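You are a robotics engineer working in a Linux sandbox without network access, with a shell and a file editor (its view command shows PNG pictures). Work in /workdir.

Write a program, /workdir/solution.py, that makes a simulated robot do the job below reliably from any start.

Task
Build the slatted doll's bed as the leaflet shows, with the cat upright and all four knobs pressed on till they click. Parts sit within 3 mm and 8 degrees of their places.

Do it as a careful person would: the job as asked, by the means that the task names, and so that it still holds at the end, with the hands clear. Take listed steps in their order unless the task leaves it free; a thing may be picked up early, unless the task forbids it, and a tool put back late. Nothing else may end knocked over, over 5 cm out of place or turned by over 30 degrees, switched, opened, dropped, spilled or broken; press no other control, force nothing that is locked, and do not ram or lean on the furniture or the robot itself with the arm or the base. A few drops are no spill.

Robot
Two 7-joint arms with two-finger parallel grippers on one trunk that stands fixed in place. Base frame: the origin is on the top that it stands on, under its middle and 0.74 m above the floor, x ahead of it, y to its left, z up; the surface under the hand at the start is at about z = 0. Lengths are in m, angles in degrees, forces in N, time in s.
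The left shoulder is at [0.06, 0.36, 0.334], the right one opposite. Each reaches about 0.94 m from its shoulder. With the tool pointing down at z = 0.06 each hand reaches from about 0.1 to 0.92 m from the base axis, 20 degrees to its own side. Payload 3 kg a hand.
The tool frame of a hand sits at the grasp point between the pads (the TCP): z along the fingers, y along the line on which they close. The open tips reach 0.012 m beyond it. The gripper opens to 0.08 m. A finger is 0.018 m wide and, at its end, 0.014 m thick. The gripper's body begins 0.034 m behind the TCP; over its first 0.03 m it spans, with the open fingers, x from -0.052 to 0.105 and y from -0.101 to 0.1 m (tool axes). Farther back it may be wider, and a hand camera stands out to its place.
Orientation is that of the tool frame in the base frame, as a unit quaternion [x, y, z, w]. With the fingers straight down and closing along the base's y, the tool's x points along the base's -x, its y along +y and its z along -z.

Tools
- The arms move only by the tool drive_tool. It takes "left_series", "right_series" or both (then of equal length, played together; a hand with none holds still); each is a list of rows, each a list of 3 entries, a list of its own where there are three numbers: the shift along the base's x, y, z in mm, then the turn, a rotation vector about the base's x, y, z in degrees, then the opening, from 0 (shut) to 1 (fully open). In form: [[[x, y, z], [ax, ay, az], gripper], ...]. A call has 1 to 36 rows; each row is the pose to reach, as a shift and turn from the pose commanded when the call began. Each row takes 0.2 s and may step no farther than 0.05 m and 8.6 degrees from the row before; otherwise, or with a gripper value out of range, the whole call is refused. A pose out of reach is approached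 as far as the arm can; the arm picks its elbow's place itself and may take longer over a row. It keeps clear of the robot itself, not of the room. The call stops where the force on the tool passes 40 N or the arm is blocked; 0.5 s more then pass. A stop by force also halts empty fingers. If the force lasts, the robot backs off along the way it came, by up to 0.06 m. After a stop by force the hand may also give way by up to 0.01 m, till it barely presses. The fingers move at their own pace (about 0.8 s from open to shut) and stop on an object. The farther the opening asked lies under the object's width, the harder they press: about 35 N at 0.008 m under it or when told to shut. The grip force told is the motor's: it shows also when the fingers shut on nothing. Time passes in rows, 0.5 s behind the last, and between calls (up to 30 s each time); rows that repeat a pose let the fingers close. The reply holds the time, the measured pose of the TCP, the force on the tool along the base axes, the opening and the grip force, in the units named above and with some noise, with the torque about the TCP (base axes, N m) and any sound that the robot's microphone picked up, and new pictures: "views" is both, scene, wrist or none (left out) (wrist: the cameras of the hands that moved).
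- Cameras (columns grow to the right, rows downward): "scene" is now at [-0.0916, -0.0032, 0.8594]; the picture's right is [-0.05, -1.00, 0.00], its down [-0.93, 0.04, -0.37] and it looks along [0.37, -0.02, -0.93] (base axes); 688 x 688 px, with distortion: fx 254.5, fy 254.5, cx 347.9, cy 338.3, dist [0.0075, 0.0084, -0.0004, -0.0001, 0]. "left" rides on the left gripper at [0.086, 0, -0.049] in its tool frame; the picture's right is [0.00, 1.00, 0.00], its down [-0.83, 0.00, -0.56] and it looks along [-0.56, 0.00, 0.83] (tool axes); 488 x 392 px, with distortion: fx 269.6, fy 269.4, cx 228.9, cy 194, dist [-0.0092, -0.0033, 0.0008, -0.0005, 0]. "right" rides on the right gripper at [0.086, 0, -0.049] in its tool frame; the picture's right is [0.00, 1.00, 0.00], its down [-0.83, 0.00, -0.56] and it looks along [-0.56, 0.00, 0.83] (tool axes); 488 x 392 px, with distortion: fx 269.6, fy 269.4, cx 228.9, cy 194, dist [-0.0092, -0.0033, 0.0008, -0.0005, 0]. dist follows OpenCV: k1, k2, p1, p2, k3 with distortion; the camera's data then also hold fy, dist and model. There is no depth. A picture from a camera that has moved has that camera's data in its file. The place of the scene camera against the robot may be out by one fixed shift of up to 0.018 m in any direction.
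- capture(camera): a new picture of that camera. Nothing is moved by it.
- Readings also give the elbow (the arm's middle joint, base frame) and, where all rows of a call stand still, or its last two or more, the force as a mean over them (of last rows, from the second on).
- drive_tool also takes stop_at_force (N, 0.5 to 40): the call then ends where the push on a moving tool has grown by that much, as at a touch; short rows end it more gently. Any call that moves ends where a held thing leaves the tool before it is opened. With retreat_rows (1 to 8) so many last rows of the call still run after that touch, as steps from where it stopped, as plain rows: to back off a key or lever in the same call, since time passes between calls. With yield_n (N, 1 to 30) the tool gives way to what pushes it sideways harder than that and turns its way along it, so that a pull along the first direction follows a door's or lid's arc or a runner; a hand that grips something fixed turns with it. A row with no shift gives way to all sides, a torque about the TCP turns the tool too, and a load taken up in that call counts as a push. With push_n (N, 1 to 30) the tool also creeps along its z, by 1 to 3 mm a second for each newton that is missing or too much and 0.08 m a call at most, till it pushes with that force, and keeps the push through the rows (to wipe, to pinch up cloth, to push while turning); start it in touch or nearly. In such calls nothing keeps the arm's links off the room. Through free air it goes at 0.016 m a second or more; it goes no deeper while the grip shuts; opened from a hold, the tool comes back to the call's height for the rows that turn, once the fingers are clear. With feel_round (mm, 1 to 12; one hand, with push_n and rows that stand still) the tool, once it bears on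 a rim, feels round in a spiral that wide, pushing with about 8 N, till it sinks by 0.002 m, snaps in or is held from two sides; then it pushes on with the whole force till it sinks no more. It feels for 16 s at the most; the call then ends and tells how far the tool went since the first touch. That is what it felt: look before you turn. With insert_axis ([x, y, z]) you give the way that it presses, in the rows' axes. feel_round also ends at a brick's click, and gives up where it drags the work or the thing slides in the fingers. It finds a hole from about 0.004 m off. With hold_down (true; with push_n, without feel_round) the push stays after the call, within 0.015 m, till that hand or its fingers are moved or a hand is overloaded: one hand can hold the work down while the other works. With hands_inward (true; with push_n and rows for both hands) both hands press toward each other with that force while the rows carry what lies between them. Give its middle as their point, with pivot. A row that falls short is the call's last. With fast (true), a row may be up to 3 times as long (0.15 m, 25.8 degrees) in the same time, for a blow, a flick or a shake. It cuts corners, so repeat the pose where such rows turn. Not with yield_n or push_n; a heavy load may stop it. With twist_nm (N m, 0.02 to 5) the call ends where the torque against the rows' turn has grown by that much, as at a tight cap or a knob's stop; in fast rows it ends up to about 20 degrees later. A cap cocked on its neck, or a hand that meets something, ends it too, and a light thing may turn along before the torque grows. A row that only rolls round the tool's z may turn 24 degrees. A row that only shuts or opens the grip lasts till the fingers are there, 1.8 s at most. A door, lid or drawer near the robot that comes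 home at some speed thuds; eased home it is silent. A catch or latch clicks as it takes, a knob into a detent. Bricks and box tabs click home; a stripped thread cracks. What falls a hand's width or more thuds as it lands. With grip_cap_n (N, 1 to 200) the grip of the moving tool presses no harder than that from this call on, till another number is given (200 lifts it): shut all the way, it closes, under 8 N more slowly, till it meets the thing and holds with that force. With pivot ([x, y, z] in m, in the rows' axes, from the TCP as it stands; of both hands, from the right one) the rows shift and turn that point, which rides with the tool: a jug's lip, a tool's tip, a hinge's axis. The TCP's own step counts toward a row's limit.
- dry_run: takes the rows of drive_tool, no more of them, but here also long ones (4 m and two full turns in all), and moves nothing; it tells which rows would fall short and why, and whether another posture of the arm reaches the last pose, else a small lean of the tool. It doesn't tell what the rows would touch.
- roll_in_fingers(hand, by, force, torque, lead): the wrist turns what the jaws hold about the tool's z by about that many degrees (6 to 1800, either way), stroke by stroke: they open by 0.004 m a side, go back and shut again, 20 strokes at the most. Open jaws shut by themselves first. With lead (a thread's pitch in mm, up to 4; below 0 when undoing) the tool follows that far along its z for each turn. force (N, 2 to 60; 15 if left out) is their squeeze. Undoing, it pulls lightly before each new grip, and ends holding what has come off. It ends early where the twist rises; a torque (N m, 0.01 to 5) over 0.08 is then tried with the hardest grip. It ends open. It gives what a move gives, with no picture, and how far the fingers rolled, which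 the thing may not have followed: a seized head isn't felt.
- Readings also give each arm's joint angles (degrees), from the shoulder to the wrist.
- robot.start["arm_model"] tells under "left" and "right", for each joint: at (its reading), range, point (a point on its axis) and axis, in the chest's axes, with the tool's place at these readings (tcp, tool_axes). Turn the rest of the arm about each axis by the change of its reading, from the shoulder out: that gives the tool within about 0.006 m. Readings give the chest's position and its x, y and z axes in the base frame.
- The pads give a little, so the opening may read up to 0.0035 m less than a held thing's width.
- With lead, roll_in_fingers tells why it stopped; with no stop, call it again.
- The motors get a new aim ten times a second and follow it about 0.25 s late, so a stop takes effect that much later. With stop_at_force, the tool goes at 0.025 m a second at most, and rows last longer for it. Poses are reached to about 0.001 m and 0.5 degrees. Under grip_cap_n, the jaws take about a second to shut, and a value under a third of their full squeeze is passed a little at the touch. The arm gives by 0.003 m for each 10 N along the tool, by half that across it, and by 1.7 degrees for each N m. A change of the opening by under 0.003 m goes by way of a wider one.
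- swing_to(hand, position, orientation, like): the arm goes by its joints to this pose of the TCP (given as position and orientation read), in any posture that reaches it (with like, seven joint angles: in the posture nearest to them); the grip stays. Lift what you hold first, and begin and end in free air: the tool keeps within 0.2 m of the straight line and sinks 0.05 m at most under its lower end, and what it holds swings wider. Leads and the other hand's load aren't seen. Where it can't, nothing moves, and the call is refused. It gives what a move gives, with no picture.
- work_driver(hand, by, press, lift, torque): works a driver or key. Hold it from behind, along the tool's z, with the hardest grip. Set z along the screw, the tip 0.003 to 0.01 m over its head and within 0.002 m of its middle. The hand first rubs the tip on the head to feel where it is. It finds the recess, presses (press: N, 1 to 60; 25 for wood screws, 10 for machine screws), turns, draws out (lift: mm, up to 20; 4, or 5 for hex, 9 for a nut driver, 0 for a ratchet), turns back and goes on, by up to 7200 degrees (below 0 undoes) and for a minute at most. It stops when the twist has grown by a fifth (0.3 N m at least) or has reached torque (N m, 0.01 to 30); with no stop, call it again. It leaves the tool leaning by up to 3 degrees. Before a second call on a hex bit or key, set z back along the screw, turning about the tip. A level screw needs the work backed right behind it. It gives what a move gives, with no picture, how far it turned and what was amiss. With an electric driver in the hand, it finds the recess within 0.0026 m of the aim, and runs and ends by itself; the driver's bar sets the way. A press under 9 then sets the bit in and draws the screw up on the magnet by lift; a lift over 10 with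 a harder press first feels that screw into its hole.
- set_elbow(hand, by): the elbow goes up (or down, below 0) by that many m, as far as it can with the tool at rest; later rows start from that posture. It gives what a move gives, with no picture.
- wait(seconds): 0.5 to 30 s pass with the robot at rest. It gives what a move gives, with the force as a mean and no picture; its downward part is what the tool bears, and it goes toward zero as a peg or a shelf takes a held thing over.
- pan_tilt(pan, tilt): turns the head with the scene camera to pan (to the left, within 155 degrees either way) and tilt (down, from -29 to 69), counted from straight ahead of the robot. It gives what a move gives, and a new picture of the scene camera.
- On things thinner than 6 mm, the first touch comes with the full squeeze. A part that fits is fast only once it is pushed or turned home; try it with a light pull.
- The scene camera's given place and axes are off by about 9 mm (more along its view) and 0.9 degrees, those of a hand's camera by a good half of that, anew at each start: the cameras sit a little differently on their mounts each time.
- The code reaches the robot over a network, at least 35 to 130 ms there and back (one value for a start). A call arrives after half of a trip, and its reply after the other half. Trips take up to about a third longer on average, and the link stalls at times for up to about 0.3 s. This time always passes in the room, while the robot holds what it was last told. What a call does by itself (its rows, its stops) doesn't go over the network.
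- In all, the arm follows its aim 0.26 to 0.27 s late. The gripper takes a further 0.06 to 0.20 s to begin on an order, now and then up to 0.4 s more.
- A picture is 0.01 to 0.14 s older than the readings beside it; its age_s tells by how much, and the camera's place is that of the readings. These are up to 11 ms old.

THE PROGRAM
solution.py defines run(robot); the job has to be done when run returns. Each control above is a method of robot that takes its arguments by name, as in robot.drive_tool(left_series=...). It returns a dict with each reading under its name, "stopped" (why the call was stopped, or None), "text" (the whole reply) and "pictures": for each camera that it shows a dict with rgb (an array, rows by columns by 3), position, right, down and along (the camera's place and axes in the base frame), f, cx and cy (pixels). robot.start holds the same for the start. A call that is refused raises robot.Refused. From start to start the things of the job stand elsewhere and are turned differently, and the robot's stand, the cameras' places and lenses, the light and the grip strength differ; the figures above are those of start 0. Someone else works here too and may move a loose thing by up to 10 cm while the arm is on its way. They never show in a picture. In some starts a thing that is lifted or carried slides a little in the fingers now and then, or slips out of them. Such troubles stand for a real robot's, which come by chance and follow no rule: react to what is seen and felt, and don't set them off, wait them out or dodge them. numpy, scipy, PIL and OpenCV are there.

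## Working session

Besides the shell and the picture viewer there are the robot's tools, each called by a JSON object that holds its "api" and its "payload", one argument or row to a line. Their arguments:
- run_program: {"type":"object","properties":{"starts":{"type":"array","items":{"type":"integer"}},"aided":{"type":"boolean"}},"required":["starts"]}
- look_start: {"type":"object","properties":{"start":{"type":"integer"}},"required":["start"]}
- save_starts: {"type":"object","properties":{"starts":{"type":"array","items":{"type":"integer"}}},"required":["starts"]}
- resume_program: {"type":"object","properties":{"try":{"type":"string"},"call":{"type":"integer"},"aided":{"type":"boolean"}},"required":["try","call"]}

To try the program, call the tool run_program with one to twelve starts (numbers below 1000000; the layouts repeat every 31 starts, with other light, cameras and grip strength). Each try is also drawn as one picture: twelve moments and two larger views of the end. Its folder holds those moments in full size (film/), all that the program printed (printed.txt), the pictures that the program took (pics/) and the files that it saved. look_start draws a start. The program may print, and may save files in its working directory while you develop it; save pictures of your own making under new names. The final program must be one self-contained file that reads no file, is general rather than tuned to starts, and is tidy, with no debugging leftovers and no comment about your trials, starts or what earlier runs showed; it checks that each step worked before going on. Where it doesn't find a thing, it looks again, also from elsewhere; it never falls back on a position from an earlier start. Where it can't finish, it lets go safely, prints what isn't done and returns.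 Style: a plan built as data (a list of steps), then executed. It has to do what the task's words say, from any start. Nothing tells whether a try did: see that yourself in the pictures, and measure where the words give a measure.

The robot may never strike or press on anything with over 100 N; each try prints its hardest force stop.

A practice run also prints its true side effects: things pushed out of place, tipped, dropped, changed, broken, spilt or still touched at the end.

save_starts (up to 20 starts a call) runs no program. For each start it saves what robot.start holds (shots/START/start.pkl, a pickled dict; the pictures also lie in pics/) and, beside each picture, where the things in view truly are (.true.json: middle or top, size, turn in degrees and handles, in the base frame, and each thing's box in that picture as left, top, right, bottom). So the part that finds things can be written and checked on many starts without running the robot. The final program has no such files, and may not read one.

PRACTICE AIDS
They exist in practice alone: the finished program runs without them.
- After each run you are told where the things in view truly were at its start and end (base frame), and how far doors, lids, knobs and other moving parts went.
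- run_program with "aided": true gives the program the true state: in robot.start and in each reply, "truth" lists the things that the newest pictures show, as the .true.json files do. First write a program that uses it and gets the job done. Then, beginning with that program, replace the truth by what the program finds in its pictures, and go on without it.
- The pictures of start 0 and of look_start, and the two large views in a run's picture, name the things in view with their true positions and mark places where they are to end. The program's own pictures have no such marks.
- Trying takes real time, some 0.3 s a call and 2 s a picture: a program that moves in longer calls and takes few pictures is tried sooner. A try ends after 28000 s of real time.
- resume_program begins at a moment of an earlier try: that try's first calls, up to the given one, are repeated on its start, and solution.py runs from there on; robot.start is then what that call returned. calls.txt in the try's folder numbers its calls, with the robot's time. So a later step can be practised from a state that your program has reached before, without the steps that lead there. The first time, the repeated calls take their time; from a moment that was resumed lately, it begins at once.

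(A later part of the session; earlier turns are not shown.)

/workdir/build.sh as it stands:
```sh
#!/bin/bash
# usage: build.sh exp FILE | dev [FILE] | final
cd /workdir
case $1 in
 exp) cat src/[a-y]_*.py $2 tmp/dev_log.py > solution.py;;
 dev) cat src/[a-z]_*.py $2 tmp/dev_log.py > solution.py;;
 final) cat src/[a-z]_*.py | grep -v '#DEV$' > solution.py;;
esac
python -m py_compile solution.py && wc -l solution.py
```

```bash
cd /workdir; cat src/b_kin.py src/c_boxes.py src/f_reach.py
```

```text
# ---------------------------------------------------------------- the arms' geometry

SIDE = {"left": -1.0, "right": 1.0}
SHOULDER = {"left": np.array([0.06, 0.36, 0.334]), "right": np.array([0.06, -0.36, 0.334])}
UPPER_ARM = np.array([0.0825, 0, 0.316])
FOREARM = np.array([-0.0825, 0, 0.384])
WRIST_TO_TOOL = np.array([-0.088, 0, 0.207])
JOINT_LOW = np.array([-164.0, -99, -164, 6, -164, -33, -209])
JOINT_HIGH = np.array([164.0, 99, 164, 172.5, 164, 160, 119])
JOINT_COMFORT = np.array([20.0, 20, 20, 12, 20, 15, 20])


def link_poses(hand, joints):
    """For rows of joint angles in degrees, the pose of the link after each joint; the last is the tool's."""
    q = np.radians(np.atleast_2d(joints))
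    links, axes, point = np.tile(np.eye(4), (len(q), 7, 1, 1)), np.eye(3), SHOULDER[hand]
    for k, offset in enumerate((None, None, None, UPPER_ARM, FOREARM, None, WRIST_TO_TOOL)):
        point = point if offset is None else point + axes @ offset
        axes = axes @ (axes_about(1, q[:, k]) if k % 2 else axes_about(2, SIDE[hand] * q[:, k]))
        links[:, k, :3, :3], links[:, k, :3, 3] = axes, point
    return links


def tool_pose(hand, joints):
    return link_poses(hand, joints)[0, 6]


def postures(hand, tool, step=4.0):
    """Rows of joint angles, within the joints' ranges, that put the tool at this pose."""
    side = SIDE[hand]
    q7 = np.radians(np.arange(JOINT_LOW[6] + 1, JOINT_HIGH[6], step))
    hand_axes = tool[:3, :3] @ axes_about(2, -side * q7)
    reach = tool[:3, 3] - hand_axes @ WRIST_TO_TOOL - SHOULDER[hand]
    upper, fore = np.linalg.norm(UPPER_ARM), np.linalg.norm(FOREARM)
    cosine = ((reach ** 2).sum(1) - upper ** 2 - fore ** 2) / (2 * upper * fore)
    q4 = np.arctan2(*UPPER_ARM[::2]) - np.arctan2(*FOREARM[::2]) + np.arccos(np.clip(cosine, -1, 1))
    in_forearm = axes_about(1, -q4) @ UPPER_ARM + FOREARM
    in_hand = np.einsum("nji,nj->ni", hand_axes, reach)
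    sine = -in_hand[:, 1] / np.where(np.abs(in_forearm[:, 0]) < 1e-9, 1e-9, in_forearm[:, 0])
    keep = (np.abs(cosine) < 1) & (np.abs(sine) <= 1)
    q7, q4, hand_axes, in_forearm, in_hand, sine = (
        np.concatenate([v[keep]] * 2) for v in (q7, q4, hand_axes, in_forearm, in_hand, sine))
    q5 = np.arcsin(sine)
    q5[len(q5) // 2:] = np.pi - q5[len(q5) // 2:]
    q6 = np.arctan2(in_forearm[:, 0] * np.cos(q5), in_forearm[:, 2]) - np.arctan2(in_hand[:, 0], in_hand[:, 2])
    arm = hand_axes @ axes_about(1, -q6) @ axes_about(2, -q5) @ axes_about(1, -q4)
    rows = []
    for lean in (1, -1):
        q1 = np.arctan2(lean * arm[:, 1, 2], lean * arm[:, 0, 2])
        q2 = lean * np.arccos(np.clip(arm[:, 2, 2], -1, 1))
        q3 = np.arctan2(lean * arm[:, 2, 1], -lean * arm[:, 2, 0])
        rows.append(np.degrees(np.stack([side * q1, q2, side * q3, q4, side * q5, q6, q7], 1)))
    rows = np.concatenate(rows)
    middle = (JOINT_LOW + JOINT_HIGH) / 2
    rows = wrap(rows - middle) + middle
    return rows[((rows > JOINT_LOW) & (rows < JOINT_HIGH)).all(1)]


def strain(joints):
    """How awkward postures are: near the joints' ends, twisted, or with the wrist nearly straight."""
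    room = np.minimum(joints - JOINT_LOW, JOINT_HIGH - joints)
    return ((np.maximum(0, 1 - room / JOINT_COMFORT) ** 2).sum(-1) * 8 + (joints[..., 2] / 45) ** 2
            + (joints[..., 4] / 110) ** 2 + np.maximum(0, np.abs(joints[..., 4]) - 95) / 3 + np.maximum(0, 1 - joints[..., 3] / 50) * 4)


def nearest_posture(hand, tool, joints):
    """The posture for this pose that the arm would come to from these joint angles, or None."""
    rows = postures(hand, tool, 2.0)
    if not len(rows):
        return None
    return rows[((((rows - joints) / 25) ** 2).sum(1) + strain(rows)).argmin()]


# ---------------------------------------------------------------- boxes: what takes up room and hides things

class Boxes:
    """Boxes by pose and half size, each with a rounded skin of its own thickness."""

    def __init__(self, where=(), half=(), skin=0.0):
        self.where = np.reshape(np.asarray(where, float), (-1, 4, 4))
        self.half = np.reshape(np.asarray(half, float), (-1, 3))
        self.skin = np.zeros(len(self.half)) + skin

    def __len__(self):
        return len(self.half)

    def __getitem__(self, index):
        return Boxes(self.where[index], self.half[index], self.skin[index])

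    def __add__(self, other):
        return Boxes(np.concatenate([self.where, other.where]), np.concatenate([self.half, other.half]),
                     np.concatenate([self.skin, other.skin]))

    def grown(self, by):
        return Boxes(self.where, self.half, self.skin + by)

    def moved(self, poses):
        """The boxes at one pose, or at each of several in turn."""
        poses = np.reshape(poses, (-1, 1, 4, 4))
        return Boxes(poses @ self.where, np.tile(self.half, (len(poses), 1)), np.tile(self.skin, len(poses)))


def tiled(boxes, size):
    """Upright boxes cut into columns no wider than a size."""
    tiles = Boxes()
    for at, half in zip(boxes.where, boxes.half):
        counts = np.append(np.ceil(2 * half[:2] / size), 1).astype(int)
        middles = (2 * np.argwhere(np.ones(counts)) + 1 - counts) * half / counts
        tiles += Boxes(np.eye(4), half / counts).moved([at @ shift(*middle) for middle in middles])
    return tiles


def joined(boxes):
    return sum(boxes, Boxes())


def box(low, high, skin=0.0):
    """A box between two corners, in mm."""
    corners = np.array([low, high]) * MM
    return Boxes(shift(*corners.mean(0)), np.abs(corners[1] - corners[0]) / 2, skin * MM)


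def rod(start, end, radius):
    """A rod with round ends between two points, in mm."""
    start, end = np.array(start) * MM, np.array(end) * MM
    axes = Rotation.align_vectors([end - start], [(0, 0, 1)])[0].as_matrix()
    return Boxes(pose((start + end) / 2, axes), (0, 0, np.linalg.norm(end - start) / 2), radius * MM)


def nearest_within(where, half, points):
    own = np.einsum("...ji,...j->...i", where[..., :3, :3], points - where[..., :3, 3])
    return where[..., :3, 3] + np.einsum("...ij,...j->...i", where[..., :3, :3], np.clip(own, -half, half))


def gaps(one, two, far=0.03):
    """For each of the first boxes, the room between it and the second ones: below 0 where they meet."""
    out = np.full(len(one), far)
    if not len(one) or not len(two):
        return out
    middles = one.where[:, :3, 3]
    own = (middles - two.where[:, None, :3, 3]) @ two.where[:, :3, :3]
    rough = np.linalg.norm(np.maximum(np.abs(own) - two.half[:, None], 0), axis=2) - two.skin[:, None]
    j, i = np.nonzero(rough - np.linalg.norm(one.half, axis=1) - one.skin < far)
    a, b = one[i], two[j]
    on_b = b.where[:, :3, 3]
    for _ in range(3):
        on_a = nearest_within(a.where, a.half, on_b)
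        on_b = nearest_within(b.where, b.half, on_a)
    axes_a, axes_b = a.where[:, :3, :3].transpose(0, 2, 1), b.where[:, :3, :3].transpose(0, 2, 1)
    crossed = np.cross(axes_a[:, :, None], axes_b[:, None]).reshape(-1, 9, 3)
    ways = np.concatenate([axes_a, axes_b, crossed, (on_b - on_a)[:, None]], 1)
    lengths = np.linalg.norm(ways, axis=2)
    room = (np.abs(ways @ (b.where[:, :3, 3:] - a.where[:, :3, 3:]))
            - np.abs(ways @ a.where[:, :3, :3]) @ a.half[:, :, None]
            - np.abs(ways @ b.where[:, :3, :3]) @ b.half[:, :, None])[..., 0]
    room = np.where(lengths > 1e-6, room / np.maximum(lengths, 1e-6), -1).max(1)
    np.minimum.at(out, i, room - a.skin - b.skin)
    return out


def room_at(poses, boxes, others, far=0.03):
    """For each pose (or row of poses) of some boxes, the least room between them and others."""
    return gaps(boxes.moved(poses), others, far).reshape(len(poses), -1).min(1)


def hidden(points, eye, boxes, slack=0.0):
    """Which of the points lie behind one of the boxes, seen from the eye."""
    out = np.zeros(len(points), bool)
    rays = points - eye
    lengths = np.linalg.norm(rays, axis=1)
    short = 1 - (max(slack, 0) * 2 + 0.5 * MM) / lengths
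    half = boxes.half + boxes.skin[:, None] + slack
    towards, sizes = boxes.where[:, :3, 3] - eye, np.linalg.norm(half, axis=1)
    along = towards @ (rays / lengths[:, None]).T
    aside = (towards ** 2).sum(1)[:, None] - along ** 2
    j, i = np.nonzero((aside < sizes[:, None] ** 2) & (along > -sizes[:, None]) & (along < lengths + sizes[:, None]))
    axes = boxes.where[:, :3, :3]
    start, way = -np.einsum("bji,bj->bi", axes, towards)[j], np.einsum("bji,bj->bi", axes[j], rays[i])
    way[np.abs(way) < 1e-9] = 1e-9
    one, two = (-half[j] - start) / way, (half[j] - start) / way
    enter, leave = np.minimum(one, two).max(1), np.maximum(one, two).min(1)
    out[i[(enter < leave) & (enter > 0) & (enter < short[i])]] = True
    return out


# ---------------------------------------------------------------- the robot's body

MOUNT = shift(0.086, 0, -0.049) @ turn("y", -34.2) @ turn("z", 90)
TABLE = box((-400, -2000, -300), (1200, 2000, 0))
MAST = box((-70, -25, 70), (70, 25, 106), 2) + rod((0, 0, 0), (0, 0, 35), 46) + rod((0, 0, 100), (-160, 0, 850), 17)
PEDESTAL = (box((-154, -85, 0), (25, 85, 12), 10) + box((-110, -25, 0), (10, 25, 25), 60)
            + rod((0, 0, 0), (0, 0, 270), 64))
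PEDESTALS = joined(PEDESTAL.moved(shift(*SHOULDER[hand][:2])) for hand in HANDS)
BULGES = joined(rod((0, 0, 80), (0, 0, 140), 103).moved(shift(*SHOULDER[hand][:2])) for hand in HANDS)
LINKS = {hand: {0: rod((0, -70, 0), (0, 70, 0), 62),
                2: rod((0, 0, 0), (0, 0, 220), 62) + rod((0, 0, 220), (82, 0, 316), 62),
                3: rod((0, -55, 0), (0, 55, 0), 58) + rod((0, 0, 0), (-82, 0, 100), 62),
                4: (rod((0, 0, -280), (0, 0, -220), 60) + rod((0, 50 * side, -200), (0, 85 * side, -30), 42)
                    + rod((0, 0, 0), (0, 84 * side, 0), 53)),
                5: rod((0, 0, 0), (-88, 0, 0), 48)} for hand, side in SIDE.items()}
WRIST = rod((0, 0, -130), (0, 0, -255), 47)
PALM = (box((-18, -97, -145), (18, 97, -38), 4) + box((-52, -18, -82), (-20, 18, -42))
        + box((-14, -14, -27), (14, 14, 1)).moved(MOUNT) + rod((25, 0, -92), (85, 0, -72), 7))
FINGER = (box((-9, 0, -5.5), (9, 14.5, 12)) + box((-10.5, 13, -34), (10.5, 26.5, -22))
          + box((-10, -10, -36), (10, 0, -2)).moved(shift(0, 0.0145, 0.012) @ turn("x", 19.4)))
PAD = np.array([(x, 0, z) for x in np.arange(-8.5, 9) for z in np.arange(-4.5, 12)]) * MM
PAD_MIDDLE = PAD.mean(0)


def finger_boxes(opening):
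    return FINGER.moved([shift(y=opening / 2), turn("z", 180) @ shift(y=opening / 2)])


def hand_boxes(opening):
    return finger_boxes(opening) + PALM + WRIST.grown(0.004)


def arm_boxes(hand, joints):
    poses = link_poses(hand, joints)
    return joined(link.moved(poses[:, k]) for k, link in LINKS[hand].items())


# ---------------------------------------------------------------- where an arm can be, and its ways

PARKED = np.array([0.0, -30, -62, 112, -25, 78, -45])
ARM_MARGIN, BODY_MARGIN, TRAVEL_MARGIN = 0.012, 0.010, 0.015
LINK_MARGIN, OTHER_ARM_MARGIN, PEDESTAL_MARGIN = 0.024, 0.015, 0.03
OWN_MARGINS = ((0, 4, 0.03), (0, 6, 0.025), (2, 6, 0.01))
LEAST_REACH, CROWDED = 0.246, 0.25


def from_shoulder(hand, tools):
    """How far the wrist is from a shoulder, for tool poses."""
    wrists = tools[..., :3, 3] - WRIST_TO_TOOL[2] * tools[..., :3, 2]
    return np.linalg.norm(wrists - SHOULDER[hand], axis=-1)


def parked_boxes(hand):
    return arm_boxes(hand, PARKED) + hand_boxes(0.08).moved(tool_pose(hand, PARKED))


class Arm:
    """One arm among obstacles, with the jaws at some opening and perhaps a load (boxes in the tool's axes)."""

    def __init__(self, hand, things, other_arm, opening=0.08, load=Boxes()):
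        self.hand, self.things, self.opening, self.load = hand, things + TABLE, opening, load
        self.foreign = MAST + other_arm
        self.body = MAST + other_arm.grown(OTHER_ARM_MARGIN) + PEDESTALS.grown(PEDESTAL_MARGIN)

    def hand_room(self, tools):
        """For tool poses, the least room from the hand and its load to the things and to the robot's body."""
        tools = np.reshape(tools, (-1, 4, 4))
        tips, palm = finger_boxes(self.opening) + self.load, PALM + WRIST.grown(0.004)
        return (room_at(tools, tips + palm, self.things),
                np.minimum(room_at(tools, palm, self.body), room_at(tools, tips, self.foreign + PEDESTALS + BULGES)))

    def links_room(self, joints):
        """For rows of joint angles, the least room that the links have beyond their margins."""
        poses = link_poses(self.hand, joints)
        rooms = [from_shoulder(self.hand, poses[:, 6]) - LEAST_REACH]
        around = self.things.grown(ARM_MARGIN) + self.foreign.grown(LINK_MARGIN)
        for k, link in LINKS[self.hand].items():
            others = around if k < 4 else around + PEDESTALS.grown(ARM_MARGIN)
            rooms.append(room_at(poses[:, k], link, others, 0.001))
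        for k, j, margin in OWN_MARGINS:
            link = LINKS[self.hand].get(j, PALM + WRIST)
            rooms.append(room_at(np.linalg.inv(poses[:, k]) @ poses[:, j], link, LINKS[self.hand][k].grown(margin), 0.001))
        return np.min(rooms, 0)

    def posture(self, tool, near=None, limit=12.0):
        """The easiest free posture for a tool pose and its strain; with near, one that is also close to that."""
        rows = postures(self.hand, tool, 3.0)
        costs = strain(rows) + (0 if near is None else (((rows - near) / 25) ** 2).sum(1))
        order = np.argsort(costs)[:(costs < limit).sum()]
        for some in (order[:1], order[1:40:3]):
            free = some[self.links_room(rows[some]) > 0] if len(some) else some
            if len(free):
                return rows[free[0]], float(costs[free[0]])
        return None, np.inf

    def column(self, tool, joints, rise):
        """Postures along a straight shift of the tool, 3 cm apart at most, or None where the arm can't follow."""
        rows = [joints]
        count = int(np.ceil(np.linalg.norm(rise) / 0.03))
        for k in range(1, count + 1):
            rows.append(self.posture(shift(*np.multiply(rise, k / count)) @ tool, rows[-1], 26.0)[0])
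            if rows[-1] is None or np.abs(rows[-1] - rows[-2]).max() > 25:
                return None
        return rows

    def clear(self, start, end, growth=0.1):
        """Whether the even turn of all joints from one posture to another is free. Where an end has less room than
        the margins ask for, the room has to grow on the way from there."""
        rows = np.linspace(start, end, int(np.abs(end - start) @ [0.8, 0.8, 0.5, 0.5, 0.3, 0.3, 0.15] / 1.2) + 3)
        tools = link_poses(self.hand, rows)[:, 6]
        gone = np.append(0, np.linalg.norm(np.diff(tools[:, :3, 3], axis=0), axis=1).cumsum())

        def enough(room):
            least = np.minimum(room[0] + growth * gone, room[-1] + growth * (gone[-1] - gone))
            return (room >= np.minimum(0, least - 0.002)).all()

        things, body = self.hand_room(tools)
        return enough(things - TRAVEL_MARGIN) and enough(body - BODY_MARGIN) and enough(self.links_room(rows))

    def room(self, joints):
        """The least room that a posture leaves beyond the margins for travel."""
        things, body = self.hand_room(tool_pose(self.hand, joints))
        return min(things[0] - TRAVEL_MARGIN, body[0] - BODY_MARGIN, self.links_room(joints)[0])

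    def ladder(self, joints):
        """Postures that take the tool up from a posture in steps, as far as the arm gets."""
        rungs, tool = [joints], tool_pose(self.hand, joints)
        out = unit((tool[:3, 3] - SHOULDER[self.hand]) * [1, 1, 0])
        steps = ((0 * out, 0.06), (0.04 * out, 0.06), (-0.04 * out, 0.06), ((0.05, 0, 0), 0.03), (0 * out, 0.025),
                 (0.05 * out, 0.02), (-0.05 * out, 0.02))
        while tool[2, 3] < 0.42 and len(rungs) < 12:
            for aside, up in steps:
                higher = shift(*aside[:2], up) @ tool
                rung = self.posture(higher, rungs[-1], 45.0)[0]
                if (rung is not None and self.room(rung) > min(0, self.room(rungs[-1]) - 0.001)
                        and self.clear(rungs[-1], rung, 0.0)):
                    rungs, tool = rungs + [rung], higher
                    break
            else:
                break
        return rungs

    def way(self, start, end, random, roundabout=False):
        """Postures to swing through, from the one after start to end; None if no free way is found."""
        if not roundabout and self.clear(start, end):
            return [end]
        up, down = self.ladder(start), self.ladder(end)
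        pairs = sorted(itertools.product(range(len(up)), range(len(down))), key=lambda p: sum(p) + max(p))
        for i, j in pairs[1:] * (not roundabout):
            if self.clear(up[i], down[j]):
                return self.straightened(up[:i + 1] + down[j::-1])
        for attempt in range(150):
            i, j = random.integers(len(up)), random.integers(len(down))
            via = up[i] + random.uniform() * (down[j] - up[i])
            via += random.uniform(0, 0.7) * (np.array([via[0], -15, 0, 105, 0, 70, via[6]]) - via)
            via = np.clip(via + random.normal(size=7) * (8 + attempt / 6), JOINT_LOW + 10, JOINT_HIGH - 10)
            if self.room(via) > 0 and self.clear(up[i], via) and self.clear(via, down[j]):
                return self.straightened(up[:i + 1] + [via]) + self.straightened([via] + down[j::-1])
        return None

    def straightened(self, rows):
        out, i = [], 0
        while i < len(rows) - 1:
            i = next(j for j in range(len(rows) - 1, i, -1) if j == i + 1 or self.clear(rows[i], rows[j]))
            out.append(rows[i])
        return out


def camera_pose(target, distance, azimuth, lean):
    """The tool pose from which its camera looks at a point: toward the azimuth, leaning from straight down."""
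    camera = shift(*target) @ turn("z", azimuth) @ turn("y", -lean) @ DOWN @ turn("z", 90) @ shift(z=-distance)
    return camera @ inverse(MOUNT)
```

```bash
cd /workdir; cat src/k_grasp.py src/h_calibrate.py; cat tmp/q6a.txt tmp/q6b.txt
```

```text
# ---------------------------------------------------------------- choosing grips

HOLDS = {LATH: ((0, 0), (0, 2)), SLAT: ((0, 0), (0, 1)), PANEL: ((0, 0), (0, 2)), TALL_POST: ((1, 0),),
         SHORT_POST: ((1, 0),), HEAD_RAIL: ((0, 0), (0, 2)), FOOT_RAIL: ((0, 0), (0, 2)), BALL: ((1, 0),), CAP: ((0, 0),)}
ROUND_CONTACT = {BALL: box((-13, -2, 19), (13, 2, 23)), CAP: box((-12, -2, 0), (12, 2, 14.2))}
STEEPEST_LEAN = 66.0
FINGER_GAPS = (0.008, 0.005, 0.003, 0.0017)
COST_LIMIT = 40.0


class Grips:
    """Ways to hold a part: the tool's poses in its axes, the widths between the pads, and how poor each hold is."""

    def __init__(self, tools, widths, costs):
        self.tools, self.widths, self.costs = np.reshape(tools, (-1, 4, 4)), np.atleast_1d(widths), np.atleast_1d(costs)

    def __add__(self, other):
        return Grips(*(np.concatenate([getattr(self, name), getattr(other, name)]) for name in ("tools", "widths", "costs")))


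def face_grips(kind, contact, axis):
    """The grips that close on a box within a part, along one of its axes."""
    middle, half, plane = contact.where[0, :3, 3], contact.half[0], [k for k in range(3) if k != axis]
    lines = []
    for k in range(3):
        step = np.clip(half[k] / 6, 0.0015, 0.008)
        count = int((half[k] + 0.006) / step) if k in plane else 0
        lines.append(np.arange(-count, count + 1) * step)
    spots = np.stack(np.meshgrid(*lines), -1).reshape(-1, 3)
    closing, first = np.eye(3)[axis], -np.eye(3)[plane[1]]
    tools, overlaps, offsets = [], [], []
    for spin in axes_about(axis, np.radians(np.arange(0, 360, 15))):
        axes = spin @ np.array([np.cross(closing, first), closing, first]).T
        pad = (PAD - PAD_MIDDLE) @ axes.T
        touch = np.clip((half[plane] - np.abs(spots[:, None, plane] + pad[:, plane])) / MM + 0.5, 0, 1).prod(2)
        tools += [pose(middle + spot - axes @ PAD_MIDDLE, axes) for spot in spots]
        overlaps.append(touch.sum(1))
        offsets.append(np.linalg.norm(touch @ pad, axis=1) / np.maximum(touch.sum(1), 1))
    tools, overlap, offset = np.array(tools), np.concatenate(overlaps), np.concatenate(offsets)
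    share = overlap / overlap.max()
    keep = share > 0.36
    keep[keep] = room_at(tools[keep], PALM, kind.shape.boxes, 0.004) > 0.002
    aside = np.linalg.norm((tools[:, :3, 3] + tools[:, :3, :3] @ PAD_MIDDLE)[:, :2], axis=1)
    costs = 5 * (1 - share) ** 2 + 40 * np.maximum(0, 0.52 - share) + (offset / 0.008) ** 2 + aside / 0.01 + 2.0 * (axis != 0)
    return Grips(tools[keep], np.full(keep.sum(), 2 * half[axis]), costs[keep])


@functools.cache
def grips_of(kind):
    faces = [face_grips(kind, ROUND_CONTACT.get(kind, kind.shape.boxes[piece]), axis) for piece, axis in HOLDS[kind]]
    return sum(faces[1:], faces[0])


@functools.cache
def rough_grips_of(kind):
    """The same, and those end to end on a knob or across two edges of a bar: good enough to carry a part to a
    better place."""
    grips, shape = grips_of(kind), kind.shape
    if kind is PANEL:
        return grips
    if kind.alike == ROUND:
        return grips + face_grips(kind, Boxes(shift(*shape.middle), (0.002, 0.002, shape.middle[2])), 2)
    faces = face_grips(kind, shape.boxes[HOLDS[kind][0][0]], 0)
    pads = faces.tools[:, :3, 3] + faces.tools[:, :3, :3] @ PAD_MIDDLE - shape.middle
    centred = np.linalg.norm(np.delete(pads, shape.long_axis, 1), axis=1) < 0.004
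    for cant in (-45, -28, 28, 45):
        tools = shape.rolled(cant) @ faces.tools[centred]
        grips += Grips(tools, np.ptp(shape.corners @ tools[:, :3, 1].T, axis=0) - 0.001, faces.costs[centred] + 4)
    return grips


def press_grips(part):
    """Poses, in a lying part's axes, at which the shut fingertips bear on its top."""
    body = part.boxes[part.boxes.half.prod(1).argmax()]
    top = body.where[0, :3, 3] + (0, 0, 1 / np.abs(body.where[0, 2, :3] / body.half[0]).max())
    tools, costs = [], []
    for yaw, lean, roll in itertools.product(range(0, 360, 15), (0, 15, -15, 30, -30, 45), (0, 12, -12, 24, -24)):
        axes = turn("z", yaw) @ turn("y", lean) @ turn("x", roll) @ DOWN
        tips = apply(axes, CORNERS * [0.009, 0.0145, 0] + [0, 0, 0.012])
        tools.append(inverse(part.at) @ shift(*top - tips[tips[:, 2] < tips[:, 2].min() + 1e-4].mean(0)) @ axes)
        costs.append(2.0 * (lean != 0) + 2.0 * (roll != 0))
    return Grips(tools, np.zeros(len(tools)), costs)


def is_banned(tool, banned):
    return any(distance < 0.05 and angle < 8 for distance, angle in (apart(tool, other) for other in banned))


class Stance:
    """How an arm meets a part at a pose: the tool's pose, the grip, the part's width and how much wider it is
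    for being canted, the jaws' opening, and the posture above."""

    def __init__(self, hand, at, tool, grip, width, excess, opening, above, rise):
        self.hand, self.at, self.tool, self.grip, self.width = hand, at, tool, grip, width
        self.excess, self.opening, self.above, self.rise = excess, opening, above, rise


class Site:
    """A pose at which one arm is to take up or set down a part, and what each grip costs there.

    The costs start as low guesses, one for each grip, each turn that leaves the part alike and each cant: an angle
    by which the closing pads roll a lying part about its length. They are made exact as they come into question.
    """

    def __init__(self, arm, kind, at, grips, least_rise, ease, banned=(), cants=(0,)):
        self.arm, self.kind, self.grips, self.least_rise, self.ease = arm, kind, grips, least_rise, ease
        rolls = np.array([kind.shape.rolled(cant) for cant in cants] * kind.alike)
        self.turns = np.repeat(at @ kind.likenesses, len(cants), 0)
        self.tools = self.turns @ rolls @ grips.tools[:, None]
        cants = np.radians(np.abs(np.tile(cants, kind.alike)))
        self.excess = grips.widths[:, None] * (0.8 * np.sin(cants) + np.cos(cants) - 1)
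        self.top = apply(at, kind.shape.corners)[:, 2].max()
        self.costs = np.full(self.tools.shape[:2], np.inf)
        self.openings, self.stances = np.zeros(self.costs.shape), {}
        lean = np.degrees(np.arccos(np.clip(-self.tools[..., 2, 2], -1, 1)))
        slope = np.abs(self.tools[..., 2, :3])
        lowest = self.tools[..., 2, 3] - slope @ [0.009, 0.02, 0.012] - slope[..., 1] * grips.widths[:, None] / 2
        usable = (lean < STEEPEST_LEAN) & (slope[..., 1] < 0.6) & (lowest > 0.0012)
        usable &= from_shoulder(arm.hand, self.tools) > LEAST_REACH
        extra = ((lean / 25) ** 2 + 12 * slope[..., 1] + (cants / 0.17) ** 2
                 + np.maximum(0, CROWDED - from_shoulder(OTHER[arm.hand], self.tools)) / 0.015)
        self.family = np.full(self.costs.shape, -1)
        keys = np.concatenate([self.tools[usable][:, :3, 1:3].reshape(-1, 6) * 20, self.tools[usable][:, :3, 3] / 0.06
                               - apply(at, kind.shape.middle) / 0.06], 1)
        self.family[usable] = np.unique(keys.round().astype(int), axis=0, return_inverse=True)[1].ravel()
        self.efforts = np.full(self.family.max() + 1, np.inf)
        for k in range(len(self.efforts)):
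            members = self.family == k
            tool = self.tools[members][(grips.costs[:, None] + 0 * lean)[members].argmin()]
            if not is_banned(tool, banned):
                self.efforts[k] = strain(postures(arm.hand, tool, 6.0)).min(initial=np.inf)
                self.costs[members] = self.efforts[k] + extra[members]

    def rises(self, tools):
        return np.maximum(self.least_rise, self.top + 0.03 - tools[..., 2, 3])

    def check_room(self, cells):
        """Finds the widest opening that is free on the way down, for several grips at once."""
        tools, widths = self.tools[cells], self.grips.widths[cells[0]] + self.excess[cells]
        sweep = np.repeat(tools[:, None], 4, 1)
        sweep[..., 2, 3] += self.rises(tools)[:, None] * [0, 0.2, 0.55, 1]
        around = self.arm.things[self.arm.things.where[:, 2, 3] > -0.1] + self.arm.foreign + PEDESTALS + BULGES
        free = np.minimum(room_at(sweep, PALM + WRIST.grown(0.005), self.arm.things, 0.013) - 0.002,
                          room_at(sweep, PALM + WRIST, self.arm.body, 0.013) - BODY_MARGIN + 0.004)
        best = np.full(len(tools), -1.0)
        for gap, width in itertools.product(FINGER_GAPS, np.unique(widths)):
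            some = (widths == width) & (free > 0) & (best < min(gap, self.ease)) & (width + 2 * gap <= 0.08)
            if some.any():
                room = room_at(sweep[some], finger_boxes(width + 2 * gap), around, 0.013)
                least = np.minimum(np.minimum(room, gap), free[some])
                better = np.nonzero(some)[0][least > best[some]]
                self.openings[cells[0][better], cells[1][better]] = width + 2 * gap
                best[some] = np.maximum(best[some], least)
        self.costs[cells] += np.where(best > 0.2 * self.ease, 4 * np.maximum(0, 1 - best / self.ease) ** 2, np.inf)

    def check_arm(self, cell):
        """Finds the arm's postures for one grip. Their strain counts for the grips that are much the same, too."""
        tool, rise, family = self.tools[cell], float(self.rises(self.tools[cell])), self.family[cell]
        joints = self.arm.posture(tool, limit=22.0)[0]
        column = None if joints is None else self.arm.column(tool, joints, (0, 0, rise))
        more = np.inf if column is None else max(0, strain(np.array(column)).max() - self.efforts[family])
        self.costs[self.family == family] += more
        self.efforts[family] += more
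        if column is not None:
            self.stances[cell] = Stance(self.arm.hand, self.turns[cell[1]], tool, self.grips.tools[cell[0]],
                                        self.grips.widths[cell[0]], self.excess[cell], self.openings[cell], column[-1], rise)


def best_stances(sites, limit=30.0, extra=0.0):
    """The cost of the best grip that serves at all these sites, and its stance at each; or no stances."""
    grips = sites[0].grips
    while True:
        totals = grips.costs + extra + sum(site.costs.min(1) for site in sites)
        order = np.argsort(totals)[:min(40, (totals < limit).sum())]
        if not len(order):
            return np.inf, None
        cells = [(int(order[0]), int(site.costs[order[0]].argmin())) for site in sites]
        rough = next((site for site, cell in zip(sites, cells) if not site.openings[cell]), None)
        unsure = next(((site, cell) for site, cell in zip(sites, cells) if cell not in site.stances), None)
        if rough:
            turns = rough.costs[order].argmin(1)
            new = rough.openings[order, turns] == 0
            rough.check_room((order[new], turns[new]))
        elif unsure:
            unsure[0].check_arm(unsure[1])
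        else:
            return float(totals[order[0]]), [site.stances[cell] for site, cell in zip(sites, cells)]


# ---------------------------------------------------------------- calibrating the cameras on the bed frame

MOUNT_SPREAD = [0.003, 0.003, 0.006, 0.007, 0.007, 0.007]
LEVEL_SPREAD = [0.004, 0.004, 0.05]


def on_level(at, values):
    """A pose slid over the level by two values and turned about its own upright by a third."""
    return shift(*values[:2]) @ pose(at[:3, 3], axes_about(2, values[2]) @ at[:3, :3])


def sight_frame(view, frame, blockers):
    """Where the frame seems to be in one picture, for a camera that may sit a centimetre off; and how sure that is."""
    away, score = unit(frame[:3, 3] - view.camera[:3, 3]), 0.0
    for depths, reach, turn_reach in ((np.arange(-3, 4) * 0.007, 0.02, 2.0), (np.arange(-2, 3) * 0.002, 0.003, 0.6)):
        frame, score = max((search([view], FRAME.shape, shift(*away * depth) @ frame, blockers, reach, turn_reach)
                            for depth in depths), key=lambda found: found[1])
    return frame, score


def calibrate(views, frame, blockers):
    """Finds how the cameras sit on their mounts, and the frame's pose, from pictures of the frame."""
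    sightings = []
    for view in views:
        if len(visible_edges(view, FRAME.shape, frame, blockers, 12.0)[0]) > 25:
            seen_at, score = sight_frame(view, frame, blockers)
            points = visible_edges(view, FRAME.shape, seen_at, blockers, 12.0)[0]
            if score > 0.3:
                sightings.append((view, points, view.project(apply(seen_at, points))))
    cameras = list(dict.fromkeys(view.source for view, _, _ in sightings))
    if not cameras:
        return frame, 0.0
    spread = np.array(LEVEL_SPREAD + MOUNT_SPREAD * len(cameras))
    guess = np.zeros(len(spread))

    def model(values):
        errors = dict(zip(cameras, (guess + values)[3:].reshape(-1, 6)))
        return [(view, view.nominal @ twist(errors[view.source]), FRAME.shape, on_level(frame, guess + values), blockers)
                for view, _, _ in sightings]

    def misses(scaled):
        return np.concatenate([scaled * 3] + [
            (view.project(apply(at, points), camera) - pixels).ravel()
            for (view, camera, _, at, _), (_, points, pixels) in zip(model(scaled * spread), sightings)])

    guess = spread * least_squares(misses, guess, loss="soft_l1").x
    values, covariance, agreement = fit(model, spread, (3.0, 2.0, 1.5, 1.5))
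    for camera, error in zip(cameras, (guess + values)[3:].reshape(-1, 6)):
        camera.mount_error = error
    return on_level(frame, guess + values), agreement
38/16638 press the ball knobs on at the head
     None None  92
38/16606/160 lay the laths in the frame
     lath (4.7, 'seat', ('right', 15), 15)  21
37/15788 lay the laths in the frame
     short post (0.3, ('rest', array([ 0.39 , -0.2  ,  0.043]), array([0., 0., 1.])), ('right', 0), 0)  85
     frame ('drag', 'frame', array([-0.169, -0.141,  0.   ]), np.float64(10.621237563402552))  47
     lath (2.5, 'seat', ('left', 1), 0)  0
```

```bash
cd /workdir; cp -r src src_ctx13; cat > tmp/unused.py <<'E'
import ast,sys,re,collections
s=open('/workdir/solution.py').read(); t=ast.parse(s)
words=collections.Counter(re.findall(r'[A-Za-z_][A-Za-z_0-9]*',s))
for n in ast.walk(t):
    if isinstance(n,(ast.FunctionDef,ast.ClassDef)) and words[n.name]<2 and not n.name.startswith('__'): print('unused def',n.name)
    if isinstance(n,ast.FunctionDef):
        st={x.id for x in ast.walk(n) if isinstance(x,ast.Name) and isinstance(x.ctx,ast.Store)}|{a.arg for a in n.args.args}
        ld={x.id for x in ast.walk(n) if isinstance(x,ast.Name) and isinstance(x.ctx,ast.Load)}
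        u=st-ld-{'_','self'}
        if u: print('unused local',n.name,u)
for n in t.body:
    if isinstance(n,ast.Assign):
        for x in ast.walk(n.targets[0]):
            if isinstance(x,ast.Name) and words[x.id]<2: print('unused const',x.id)
attrs=collections.Counter(x.attr for x in ast.walk(t) if isinstance(x,ast.Attribute) and isinstance(x.ctx,ast.Load))
print('unused attr',{x.attr for x in ast.walk(t) if isinstance(x,ast.Attribute) and isinstance(x.ctx,ast.Store) and not attrs[x.attr]})
import builtins
defined={n.name for n in ast.walk(t) if isinstance(n,(ast.FunctionDef,ast.ClassDef))}|{x.id for x in ast.walk(t) if isinstance(x,ast.Name) and isinstance(x.ctx,ast.Store)}|{a.arg for x in ast.walk(t) if isinstance(x,ast.arguments) for a in x.args+x.kwonlyargs+[v for v in (x.vararg,x.kwarg) if v]}|{(a.asname or a.name) for x in ast.walk(t) if isinstance(x,(ast.Import,ast.ImportFrom)) for a in x.names}|set(dir(builtins))|{x.name for x in ast.walk(t) if isinstance(x,ast.ExceptHandler)}
print('undefined',{x.id for x in ast.walk(t) if isinstance(x,ast.Name)}-defined)
print('long',[(i+1,len(l)) for i,l in enumerate(s.splitlines()) if len(l)>125])
E
./build.sh final; python tmp/unused.py; cat src/d_shape.py | head -120
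```

```text
2768 solution.py
unused def nearest_posture
unused local calibrate {'covariance'}
unused local survey {'agreement'}
unused local drag {'stopped'}
unused attr set()
undefined set()
long [(157, 136), (707, 126), (993, 127), (1173, 128), (1479, 126), (1627, 126), (1839, 131), (1971, 126), (2047, 127), (2054, 128), (2140, 128), (2273, 127), (2444, 131), (2454, 126)]


# ---------------------------------------------------------------- shapes (given in mm, kept in m)

CORNERS = np.array(list(itertools.product((-1.0, 1.0), repeat=3)))
STAR = unit(np.concatenate([CORNERS, np.eye(3), -np.eye(3)]))


class Shape:
    """Convex pieces that give outlines, lines that show on faces, and boxes that take up room."""

    def __init__(self):
        self.hulls, self.lines, self.boxes, self.cores = [], [], Boxes(), Boxes()

    def corners(self):
        return np.concatenate([apply(at, CORNERS * half) for at, half in zip(self.boxes.where, self.boxes.half)])

    def middle(self):
        return (self.corners.min(0) + self.corners.max(0)) / 2

    def radius(self):
        return float(np.linalg.norm(self.corners - self.middle, axis=1).max())

    def long_axis(self):
        return int(np.ptp(self.corners, axis=0).argmax())

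    def upturned(self):
        return shift(*self.middle) @ turn("y", 180) @ shift(*-self.middle)

    def rolled(self, degrees):
        """The turn of the shape about its own length."""
        return shift(*self.middle) @ turn("xyz"[self.long_axis], degrees) @ shift(*-self.middle)

    def room(self, low, high):
        self.boxes, self.cores = self.boxes + box(low, high), self.cores + box(low, high)
        return self

    def block(self, low, high, bevel=0.0):
        self.room(low, high)
        middle, half = self.boxes.where[-1, :3, 3], self.boxes.half[-1]
        inner = half - bevel * MM
        fan = unit([d for d in itertools.product((0, 1), repeat=3) if any(d)]) * bevel * MM
        self.hulls.append(middle + (CORNERS[:, None] * (inner + fan)).reshape(-1, 3))
        for k, s, t in itertools.product(range(3), (-1, 1), (-1, 1)):
            along, first, second = np.roll(np.eye(3), -k, 0) * [[1], [s], [t]]
            centre = middle + (first + second) * (inner + 0.707 * bevel * MM)
            self.lines.append((centre - along * inner, centre + along * inner, first, second))
        return self

    def lathe(self, profile):
        """A convex solid about z, given as (radius, height) pairs."""
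        radius, height = np.array(profile, float).T
        widest = radius.max()
        self.room((-widest, -widest, height.min()), (widest, widest, height.max()))
        self.cores.half[-1] *= 0.65
        self.hulls.append(np.concatenate([circle(0, 0, z, r) for r, z in profile]) * MM)
        return self

    def line(self, points, face, closed=False):
        points = np.array(points, float) * MM
        for a, b in zip(points, np.roll(points, -1, 0) if closed else points[1:]):
            self.lines.append((a, b, np.array(face, float), np.array(face, float)))
        return self

    def edges(self, eye, focal, spacing=3.0):
        """Points and directions along the edges that show from this eye, some pixels apart."""
        starts, ends = [np.zeros((0, 3))], [np.zeros((0, 3))]
        if self.lines:
            a, b, first, second = (np.array(v) for v in zip(*self.lines))
            to_eye = unit(eye - (a + b) / 2)
            shows = np.minimum((to_eye * first).sum(1), (to_eye * second).sum(1)) > 0.12
            starts.append(a[shows])
            ends.append(b[shows])
        for hull in self.hulls:
            ahead = unit(hull.mean(0) - eye)
            across = unit(np.cross(ahead, np.eye(3)[np.abs(ahead).argmin()]))
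            seen = (hull - eye) @ np.array([across, np.cross(ahead, across), ahead]).T
            flat = seen[:, :2] / np.maximum(seen[:, 2:], 0.005) * 1000
            order = cv2.convexHull(flat.astype(np.float32), returnPoints=False)[:, 0]
            starts.append(hull[order])
            ends.append(hull[np.roll(order, -1)])
        a, b = np.concatenate(starts), np.concatenate(ends)
        pixels = focal * np.linalg.norm(unit(b - eye) - unit(a - eye), axis=1)
        total = np.concatenate([[0], np.cumsum(pixels)])
        marks = np.arange(spacing / 2, total[-1], spacing)
        index = np.searchsorted(total, marks) - 1
        share = (marks - total[index]) / pixels[index]
        return a[index] + share[:, None] * (b - a)[index], unit(b - a)[index]


def circle(x, y, z, radius, count=24):
    angles = np.linspace(0, 2 * np.pi, count, endpoint=False)
    return np.stack([x + radius * np.cos(angles), y + radius * np.sin(angles), np.full(count, float(z))], 1)


def rectangle(x, y, z, half_x, half_y):
    return [(x + a * half_x, y + b * half_y, z) for a, b in ((-1, -1), (1, -1), (1, 1), (-1, 1))]


UP, UNDER = (0, 0, 1), (0, 0, -1)
FRAME_TOP = 50.0
POST_X, POST_Y = 117.0, 72.0
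LATH_XS = (-80.0, -40.0, 0.0, 40.0, 80.0)
SLAT_YS = (-40.5, -13.5, 13.5, 40.5)


def frame_shape():
    """The bed frame on the table: x runs from the head to the foot."""
    shape, z = Shape(), FRAME_TOP
    for s, t in itertools.product((-1, 1), repeat=2):
        x, y = s * POST_X, t * POST_Y
        shape.room((x - 13, y - 13, 0), (x + 13, y + 13, z)).line(rectangle(x, y, z, 6.5, 6.5), UP, True)
        shape.line([(x + 13 * s, y - 13 * t, z), (x + 13 * s, y + 13 * t, z), (x - 13 * s, y + 13 * t, z)], UP)
    for s in (-1, 1):
        shape.room((-104, s * POST_Y - 10, 24), (104, s * POST_Y + 10, z))
```

```bash
cd /workdir; sed -n 120,205p src/d_shape.py; for n in 157 707 993 1173 1479 1627 1839 1971 2047 2054 2140 2273 2444 2454; do sed -n ${n}p solution.py; done; grep -n "fit(" src/*.py | cut -c1-170; grep -n "def fit" -A40 src/e_view.py; cat tmp/ed.py
```

```text
        shape.room((-104, s * POST_Y - 10, 24), (104, s * POST_Y + 10, z))
        shape.room((s * POST_X - 10, -59, 24), (s * POST_X + 10, 59, z))
        shape.line([(-104, s * 82, z), (104, s * 82, z)], UP)
        for x in (107, 127):
            shape.line([(s * x, -59, z), (s * x, 59, z)], UP)
        shape.line([(x + dx, s * y, z) for x in LATH_XS
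                    for dx, y in ((-10.5, 62), (-10.5, 74), (10.5, 74), (10.5, 62))], UP)
    for y in SLAT_YS:
        shape.line(rectangle(-POST_X, y, z, 4.5, 10.5), UP, True)
    return shape.line(rectangle(POST_X, 0, z, 3.5, 52.5), UP, True)


def bar_shape(thick, long, high, bevel=1.0):
    return Shape().block((-thick / 2, -long / 2, 0), (thick / 2, long / 2, high), bevel)


def post_shape(shoulder):
    shape = Shape().block((-6, -6, 0), (6, 6, 16), 0.6).block((-11, -11, 15), (11, 11, shoulder), 1.0)
    return shape.lathe([(4, shoulder - 1), (4, shoulder + 23.6), (2.6, shoulder + 25.6)])


def rail_shape(groove):
    shape = bar_shape(26.3, 176, 16.2, 1.2).line(rectangle(0, 0, 0, groove / 2, 54), UNDER, True)
    for y in (-POST_Y, POST_Y):
        shape.line(circle(0, y, 16.2, 4.7), UP, True).line(circle(0, y, 0, 4.7), UNDER, True)
    return shape


def ball_shape():
    angles = np.radians(np.linspace(-45, 89, 10))
    shape = Shape().lathe([(9.5, 0), (9.5, 12)]).lathe(list(zip(13 * np.cos(angles), 21 + 13 * np.sin(angles))))
    return shape.line(circle(0, 0, 0, 4.3), UNDER, True)


def cap_shape():
    return Shape().lathe([(12, 0), (12, 14.2), (7.7, 18.3)]).line(circle(0, 0, 0, 4.3), UNDER, True)


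def holder_shape():
    shape = Shape().block((-104, -85.6, 0), (97, 85.6, 18), 1.5)
    for x in (26, 78):
        shape.line(rectangle(x, 62, 18, 7, 7), UP, True)
    return shape


def leaflet_shape():
    """A sheet that leans back, away from the robot, over its foot."""
    shape, sheet = Shape(), shift(x=-0.0965) @ turn("y", 27)
    lines = [[(0, -210, 301), (0, -210, 4), (0, 210, 4), (0, 210, 301)]]
    for points in lines + [[(0, -202, z), (0, 202, z)] for z in (101, 189)]:
        shape.line(apply(sheet, np.array(points) * MM) / MM, -sheet[:3, 0])
    shape.boxes = box((0, -210, 0), (60, 210, 301)).moved(sheet) + box((-20, -210, 0), (97, 210, 150))
    return shape


class Kind:
    """A kind of thing: its shape and paint, in how many ways it is alike when turned about its z, and the
    tilts about its y and x in which it can rest on a level."""

    def __init__(self, name, shape, paint, alike=1, tilts=((0, 0),)):
        self.name, self.shape, self.paint, self.alike = name, shape, paint, alike
        self.likenesses = np.array([turn("z", 360 * k / alike) for k in range(alike)])
        points = np.concatenate(shape.hulls or [shape.corners])
        rests = [turn("y", about_y) @ turn("x", about_x) for about_y, about_x in tilts]
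        self.rests = [shift(z=-apply(rest, points)[:, 2].min()) @ rest for rest in rests]


ROUND = 24
FRAME = Kind("frame", frame_shape(), "orange")
HOLDER = Kind("holder", holder_shape(), "brown")
LEAFLET = Kind("leaflet", leaflet_shape(), None)
LATH = Kind("lath", bar_shape(20, 147, 12), "pale", 2, ((0, 0), (90, 0), (0, 90)))
SLAT = Kind("slat", bar_shape(8, 20, 108), "orange", 2, ((0, 0), (90, 0), (0, 90)))
PANEL = Kind("panel", bar_shape(6, 104, 68), "purple", 2, ((0, 0), (90, 0)))
TALL_POST = Kind("tall post", post_shape(100), "orange", 4, ((0, 0), (90, 0)))
SHORT_POST = Kind("short post", post_shape(60), "orange", 4, ((0, 0), (90, 0)))
HEAD_RAIL = Kind("head rail", rail_shape(10), "orange", 2, ((0, 0), (90, 0), (180, 0), (0, 90)))
FOOT_RAIL = Kind("foot rail", rail_shape(8), "white", 2, ((0, 0), (90, 0), (180, 0), (0, 90)))
BALL = Kind("ball knob", ball_shape(), "white", ROUND, [(tilt, 0) for tilt in (0, 80.4, 161, 135, 108, 180)])
CAP = Kind("flat knob", cap_shape(), "pink", ROUND, ((0, 0), (90, 0), (180, 0)))
SOCKETS = {TALL_POST: [shift(x * MM, 0.062, 0.006) for x in (-78, -26)],
           SLAT: [shift(x * MM, 0, 0.006) for x in (-78, -26, 26, 78)],
           PANEL: [shift(0, -0.063, 0.006) @ turn("z", 90)]}
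            + (joints[..., 4] / 110) ** 2 + np.maximum(0, np.abs(joints[..., 4]) - 95) / 3 + np.maximum(0, 1 - joints[..., 3] / 50) * 4)
    turned = [plane @ turn("z", angle) @ inverse(plane) @ at for angle in np.linspace(-turn_reach, turn_reach, 2 * count + 1)]
        return {f"{hand}_series": [[(np.asarray(step) / MM).tolist(), np.asarray(spin, float).tolist(), self.jaws[hand] / 0.08]
    values, _, agreement = fit(lambda v: [(view, view.camera, kind.shape, on_level(at, v), blockers) for view in views], spread)
        expected = [Thing(kind, self.holder.at @ socket, True) for kind in SOCKETS for socket in SOCKETS[kind] if self.holder]
    costs = 5 * (1 - share) ** 2 + 40 * np.maximum(0, 0.52 - share) + (offset / 0.008) ** 2 + aside / 0.01 + 2.0 * (axis != 0)
        blockers = arm.foreign + PEDESTALS + self.bench.known()[gaps(self.bench.known(), Boxes(shift(*target), (0, 0, 0))) > 0.004]
    costs = np.array([sum(strain(postures(hand, at @ own[hand], 6.0)).min(initial=np.inf) for hand in HANDS) for at in poses])
        site = self.site(part, hand, part.kind, part.at, 0.04, AT_REST, (part,) + left_out, grips, CANTS if can_roll else (0,))
        return self.site(id(seat), hand, step.kind, self.bench.frame.at @ seat, step.joint.depth + HOVER, IN_SEAT, there, grips)
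            [self.at_rest(hand, part) for hand in HANDS], [self.at_seat(hand, step, seat) for hand in HANDS for seat in seats]))
                moves += [Move(move.cost + relay_cost(part), part, move.source, move.target, place=move.place)] if move else []
            self.rig.rows(hand, [offset * UP] + [offset * (share, share, 1) for share in (0.25, 0.5, 0.75, 1, 1)], stop_at_force=8)
        scores = np.array([search([view], LATH.shape, view.tool @ at, Boxes(), 0.0015, step=0.00075, doubt=20, plane=plane)[1]
src/e_view.py:143:def fit(model, spread, reaches=(3.0, 2.0, 1.5)):
src/h_calibrate.py:49:    values, covariance, agreement = fit(model, spread, (3.0, 2.0, 1.5, 1.5))
src/i_find.py:112:    values, _, agreement = fit(lambda v: [(view, view.camera, kind.shape, on_level(at, v), blockers) for view in views], spread)
src/i_find.py:121:    values, _, agreement = fit(lambda v: [(view, view.camera, kind.shape, placed(v), blockers) for view in views],
src/i_find.py:138:        values, _, agreement = fit(lambda v: [(view, view.camera, FRAME.shape, on_level(start, v), blockers)
143:def fit(model, spread, reaches=(3.0, 2.0, 1.5)):
144-    """Fits parameters, expected at zero with this spread, to the edges in pictures.
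145-
146-    model(values) lists (view, camera pose, shape, its pose, boxes in the way).
147-    Returns the values, their covariance and the share of the edges that the pictures bear out.
148-    """
149-    spread = np.array(spread, float)
150-    values, information, agreement = np.zeros(len(spread)), np.eye(len(spread)), 0.0
151-    for reach in reaches:
152-        matches = []
153-        for view, camera, shape, at, blockers in model(values * spread):
154-            seen_at = view.camera @ inverse(camera) @ at
155-            points, pixels, normals = visible_edges(view, shape, seen_at, blockers.moved(seen_at @ inverse(at)))
156-            offset, worth = match_edges(view, pixels, normals, reach) if len(points) else (np.zeros(0),) * 2
157-            matches.append((points, pixels + offset[:, None] * normals, normals, worth))
158-        worth = np.concatenate([m[3] for m in matches])
159-        if worth.sum() < 6:
160-            return values * spread, np.diag(spread ** 2), 0.0
161-
162-        def misses(x):
163-            return np.concatenate([((view.project(apply(at, points), camera) - aim) * normals).sum(1)
164-                                   for (view, camera, _, at, _), (points, aim, normals, _) in
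165-                                   zip(model(x * spread), matches)])
166-
167-        miss = misses(values)
168-        slopes = np.stack([misses(values + 1e-3 * e) - miss for e in np.eye(len(values))], 1) / 1e-3
169-        step = np.zeros(len(values))
170-        for scale in np.geomspace(reach / 2, reach / 5, 6):
171-            weight = worth / (1 + ((miss + slopes @ step) / scale) ** 2) ** 1.5
172-            information = (slopes.T * weight) @ slopes + np.eye(len(values))
173-            step = -np.linalg.solve(information, slopes.T @ (weight * miss) + values)
174-        values = values + step
175-        agreement = float((np.sqrt(worth) * (np.abs(miss + slopes @ step) < 0.8)).mean())
176-    return values * spread, np.linalg.inv(information) * np.outer(spread, spread), agreement
177-
178-
179-def search(views, shape, at, blockers, reach, turn_reach=0.0, step=None, doubt=8, plane=None):
180-    """Slides and turns a shape in the x-y plane of a pose, by default the level; gives the pose that suits best.
181-
182-    The score is a mean over the edge points in view and so many more (doubt) that count for nothing.
183-    """
def edit(p,*pairs):
    p='/workdir/src/'+p; s=open(p).read()
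    for a,b in pairs:
        if isinstance(a,tuple):
            i=s.index(a[0]); j=s.index(a[1],i) if a[1] else len(s); s=s[:i]+b+s[j:]
        else:
            assert s.count(a)==1,(p,a,s.count(a)); s=s.replace(a,b)
    open(p,'w').write(s)
```

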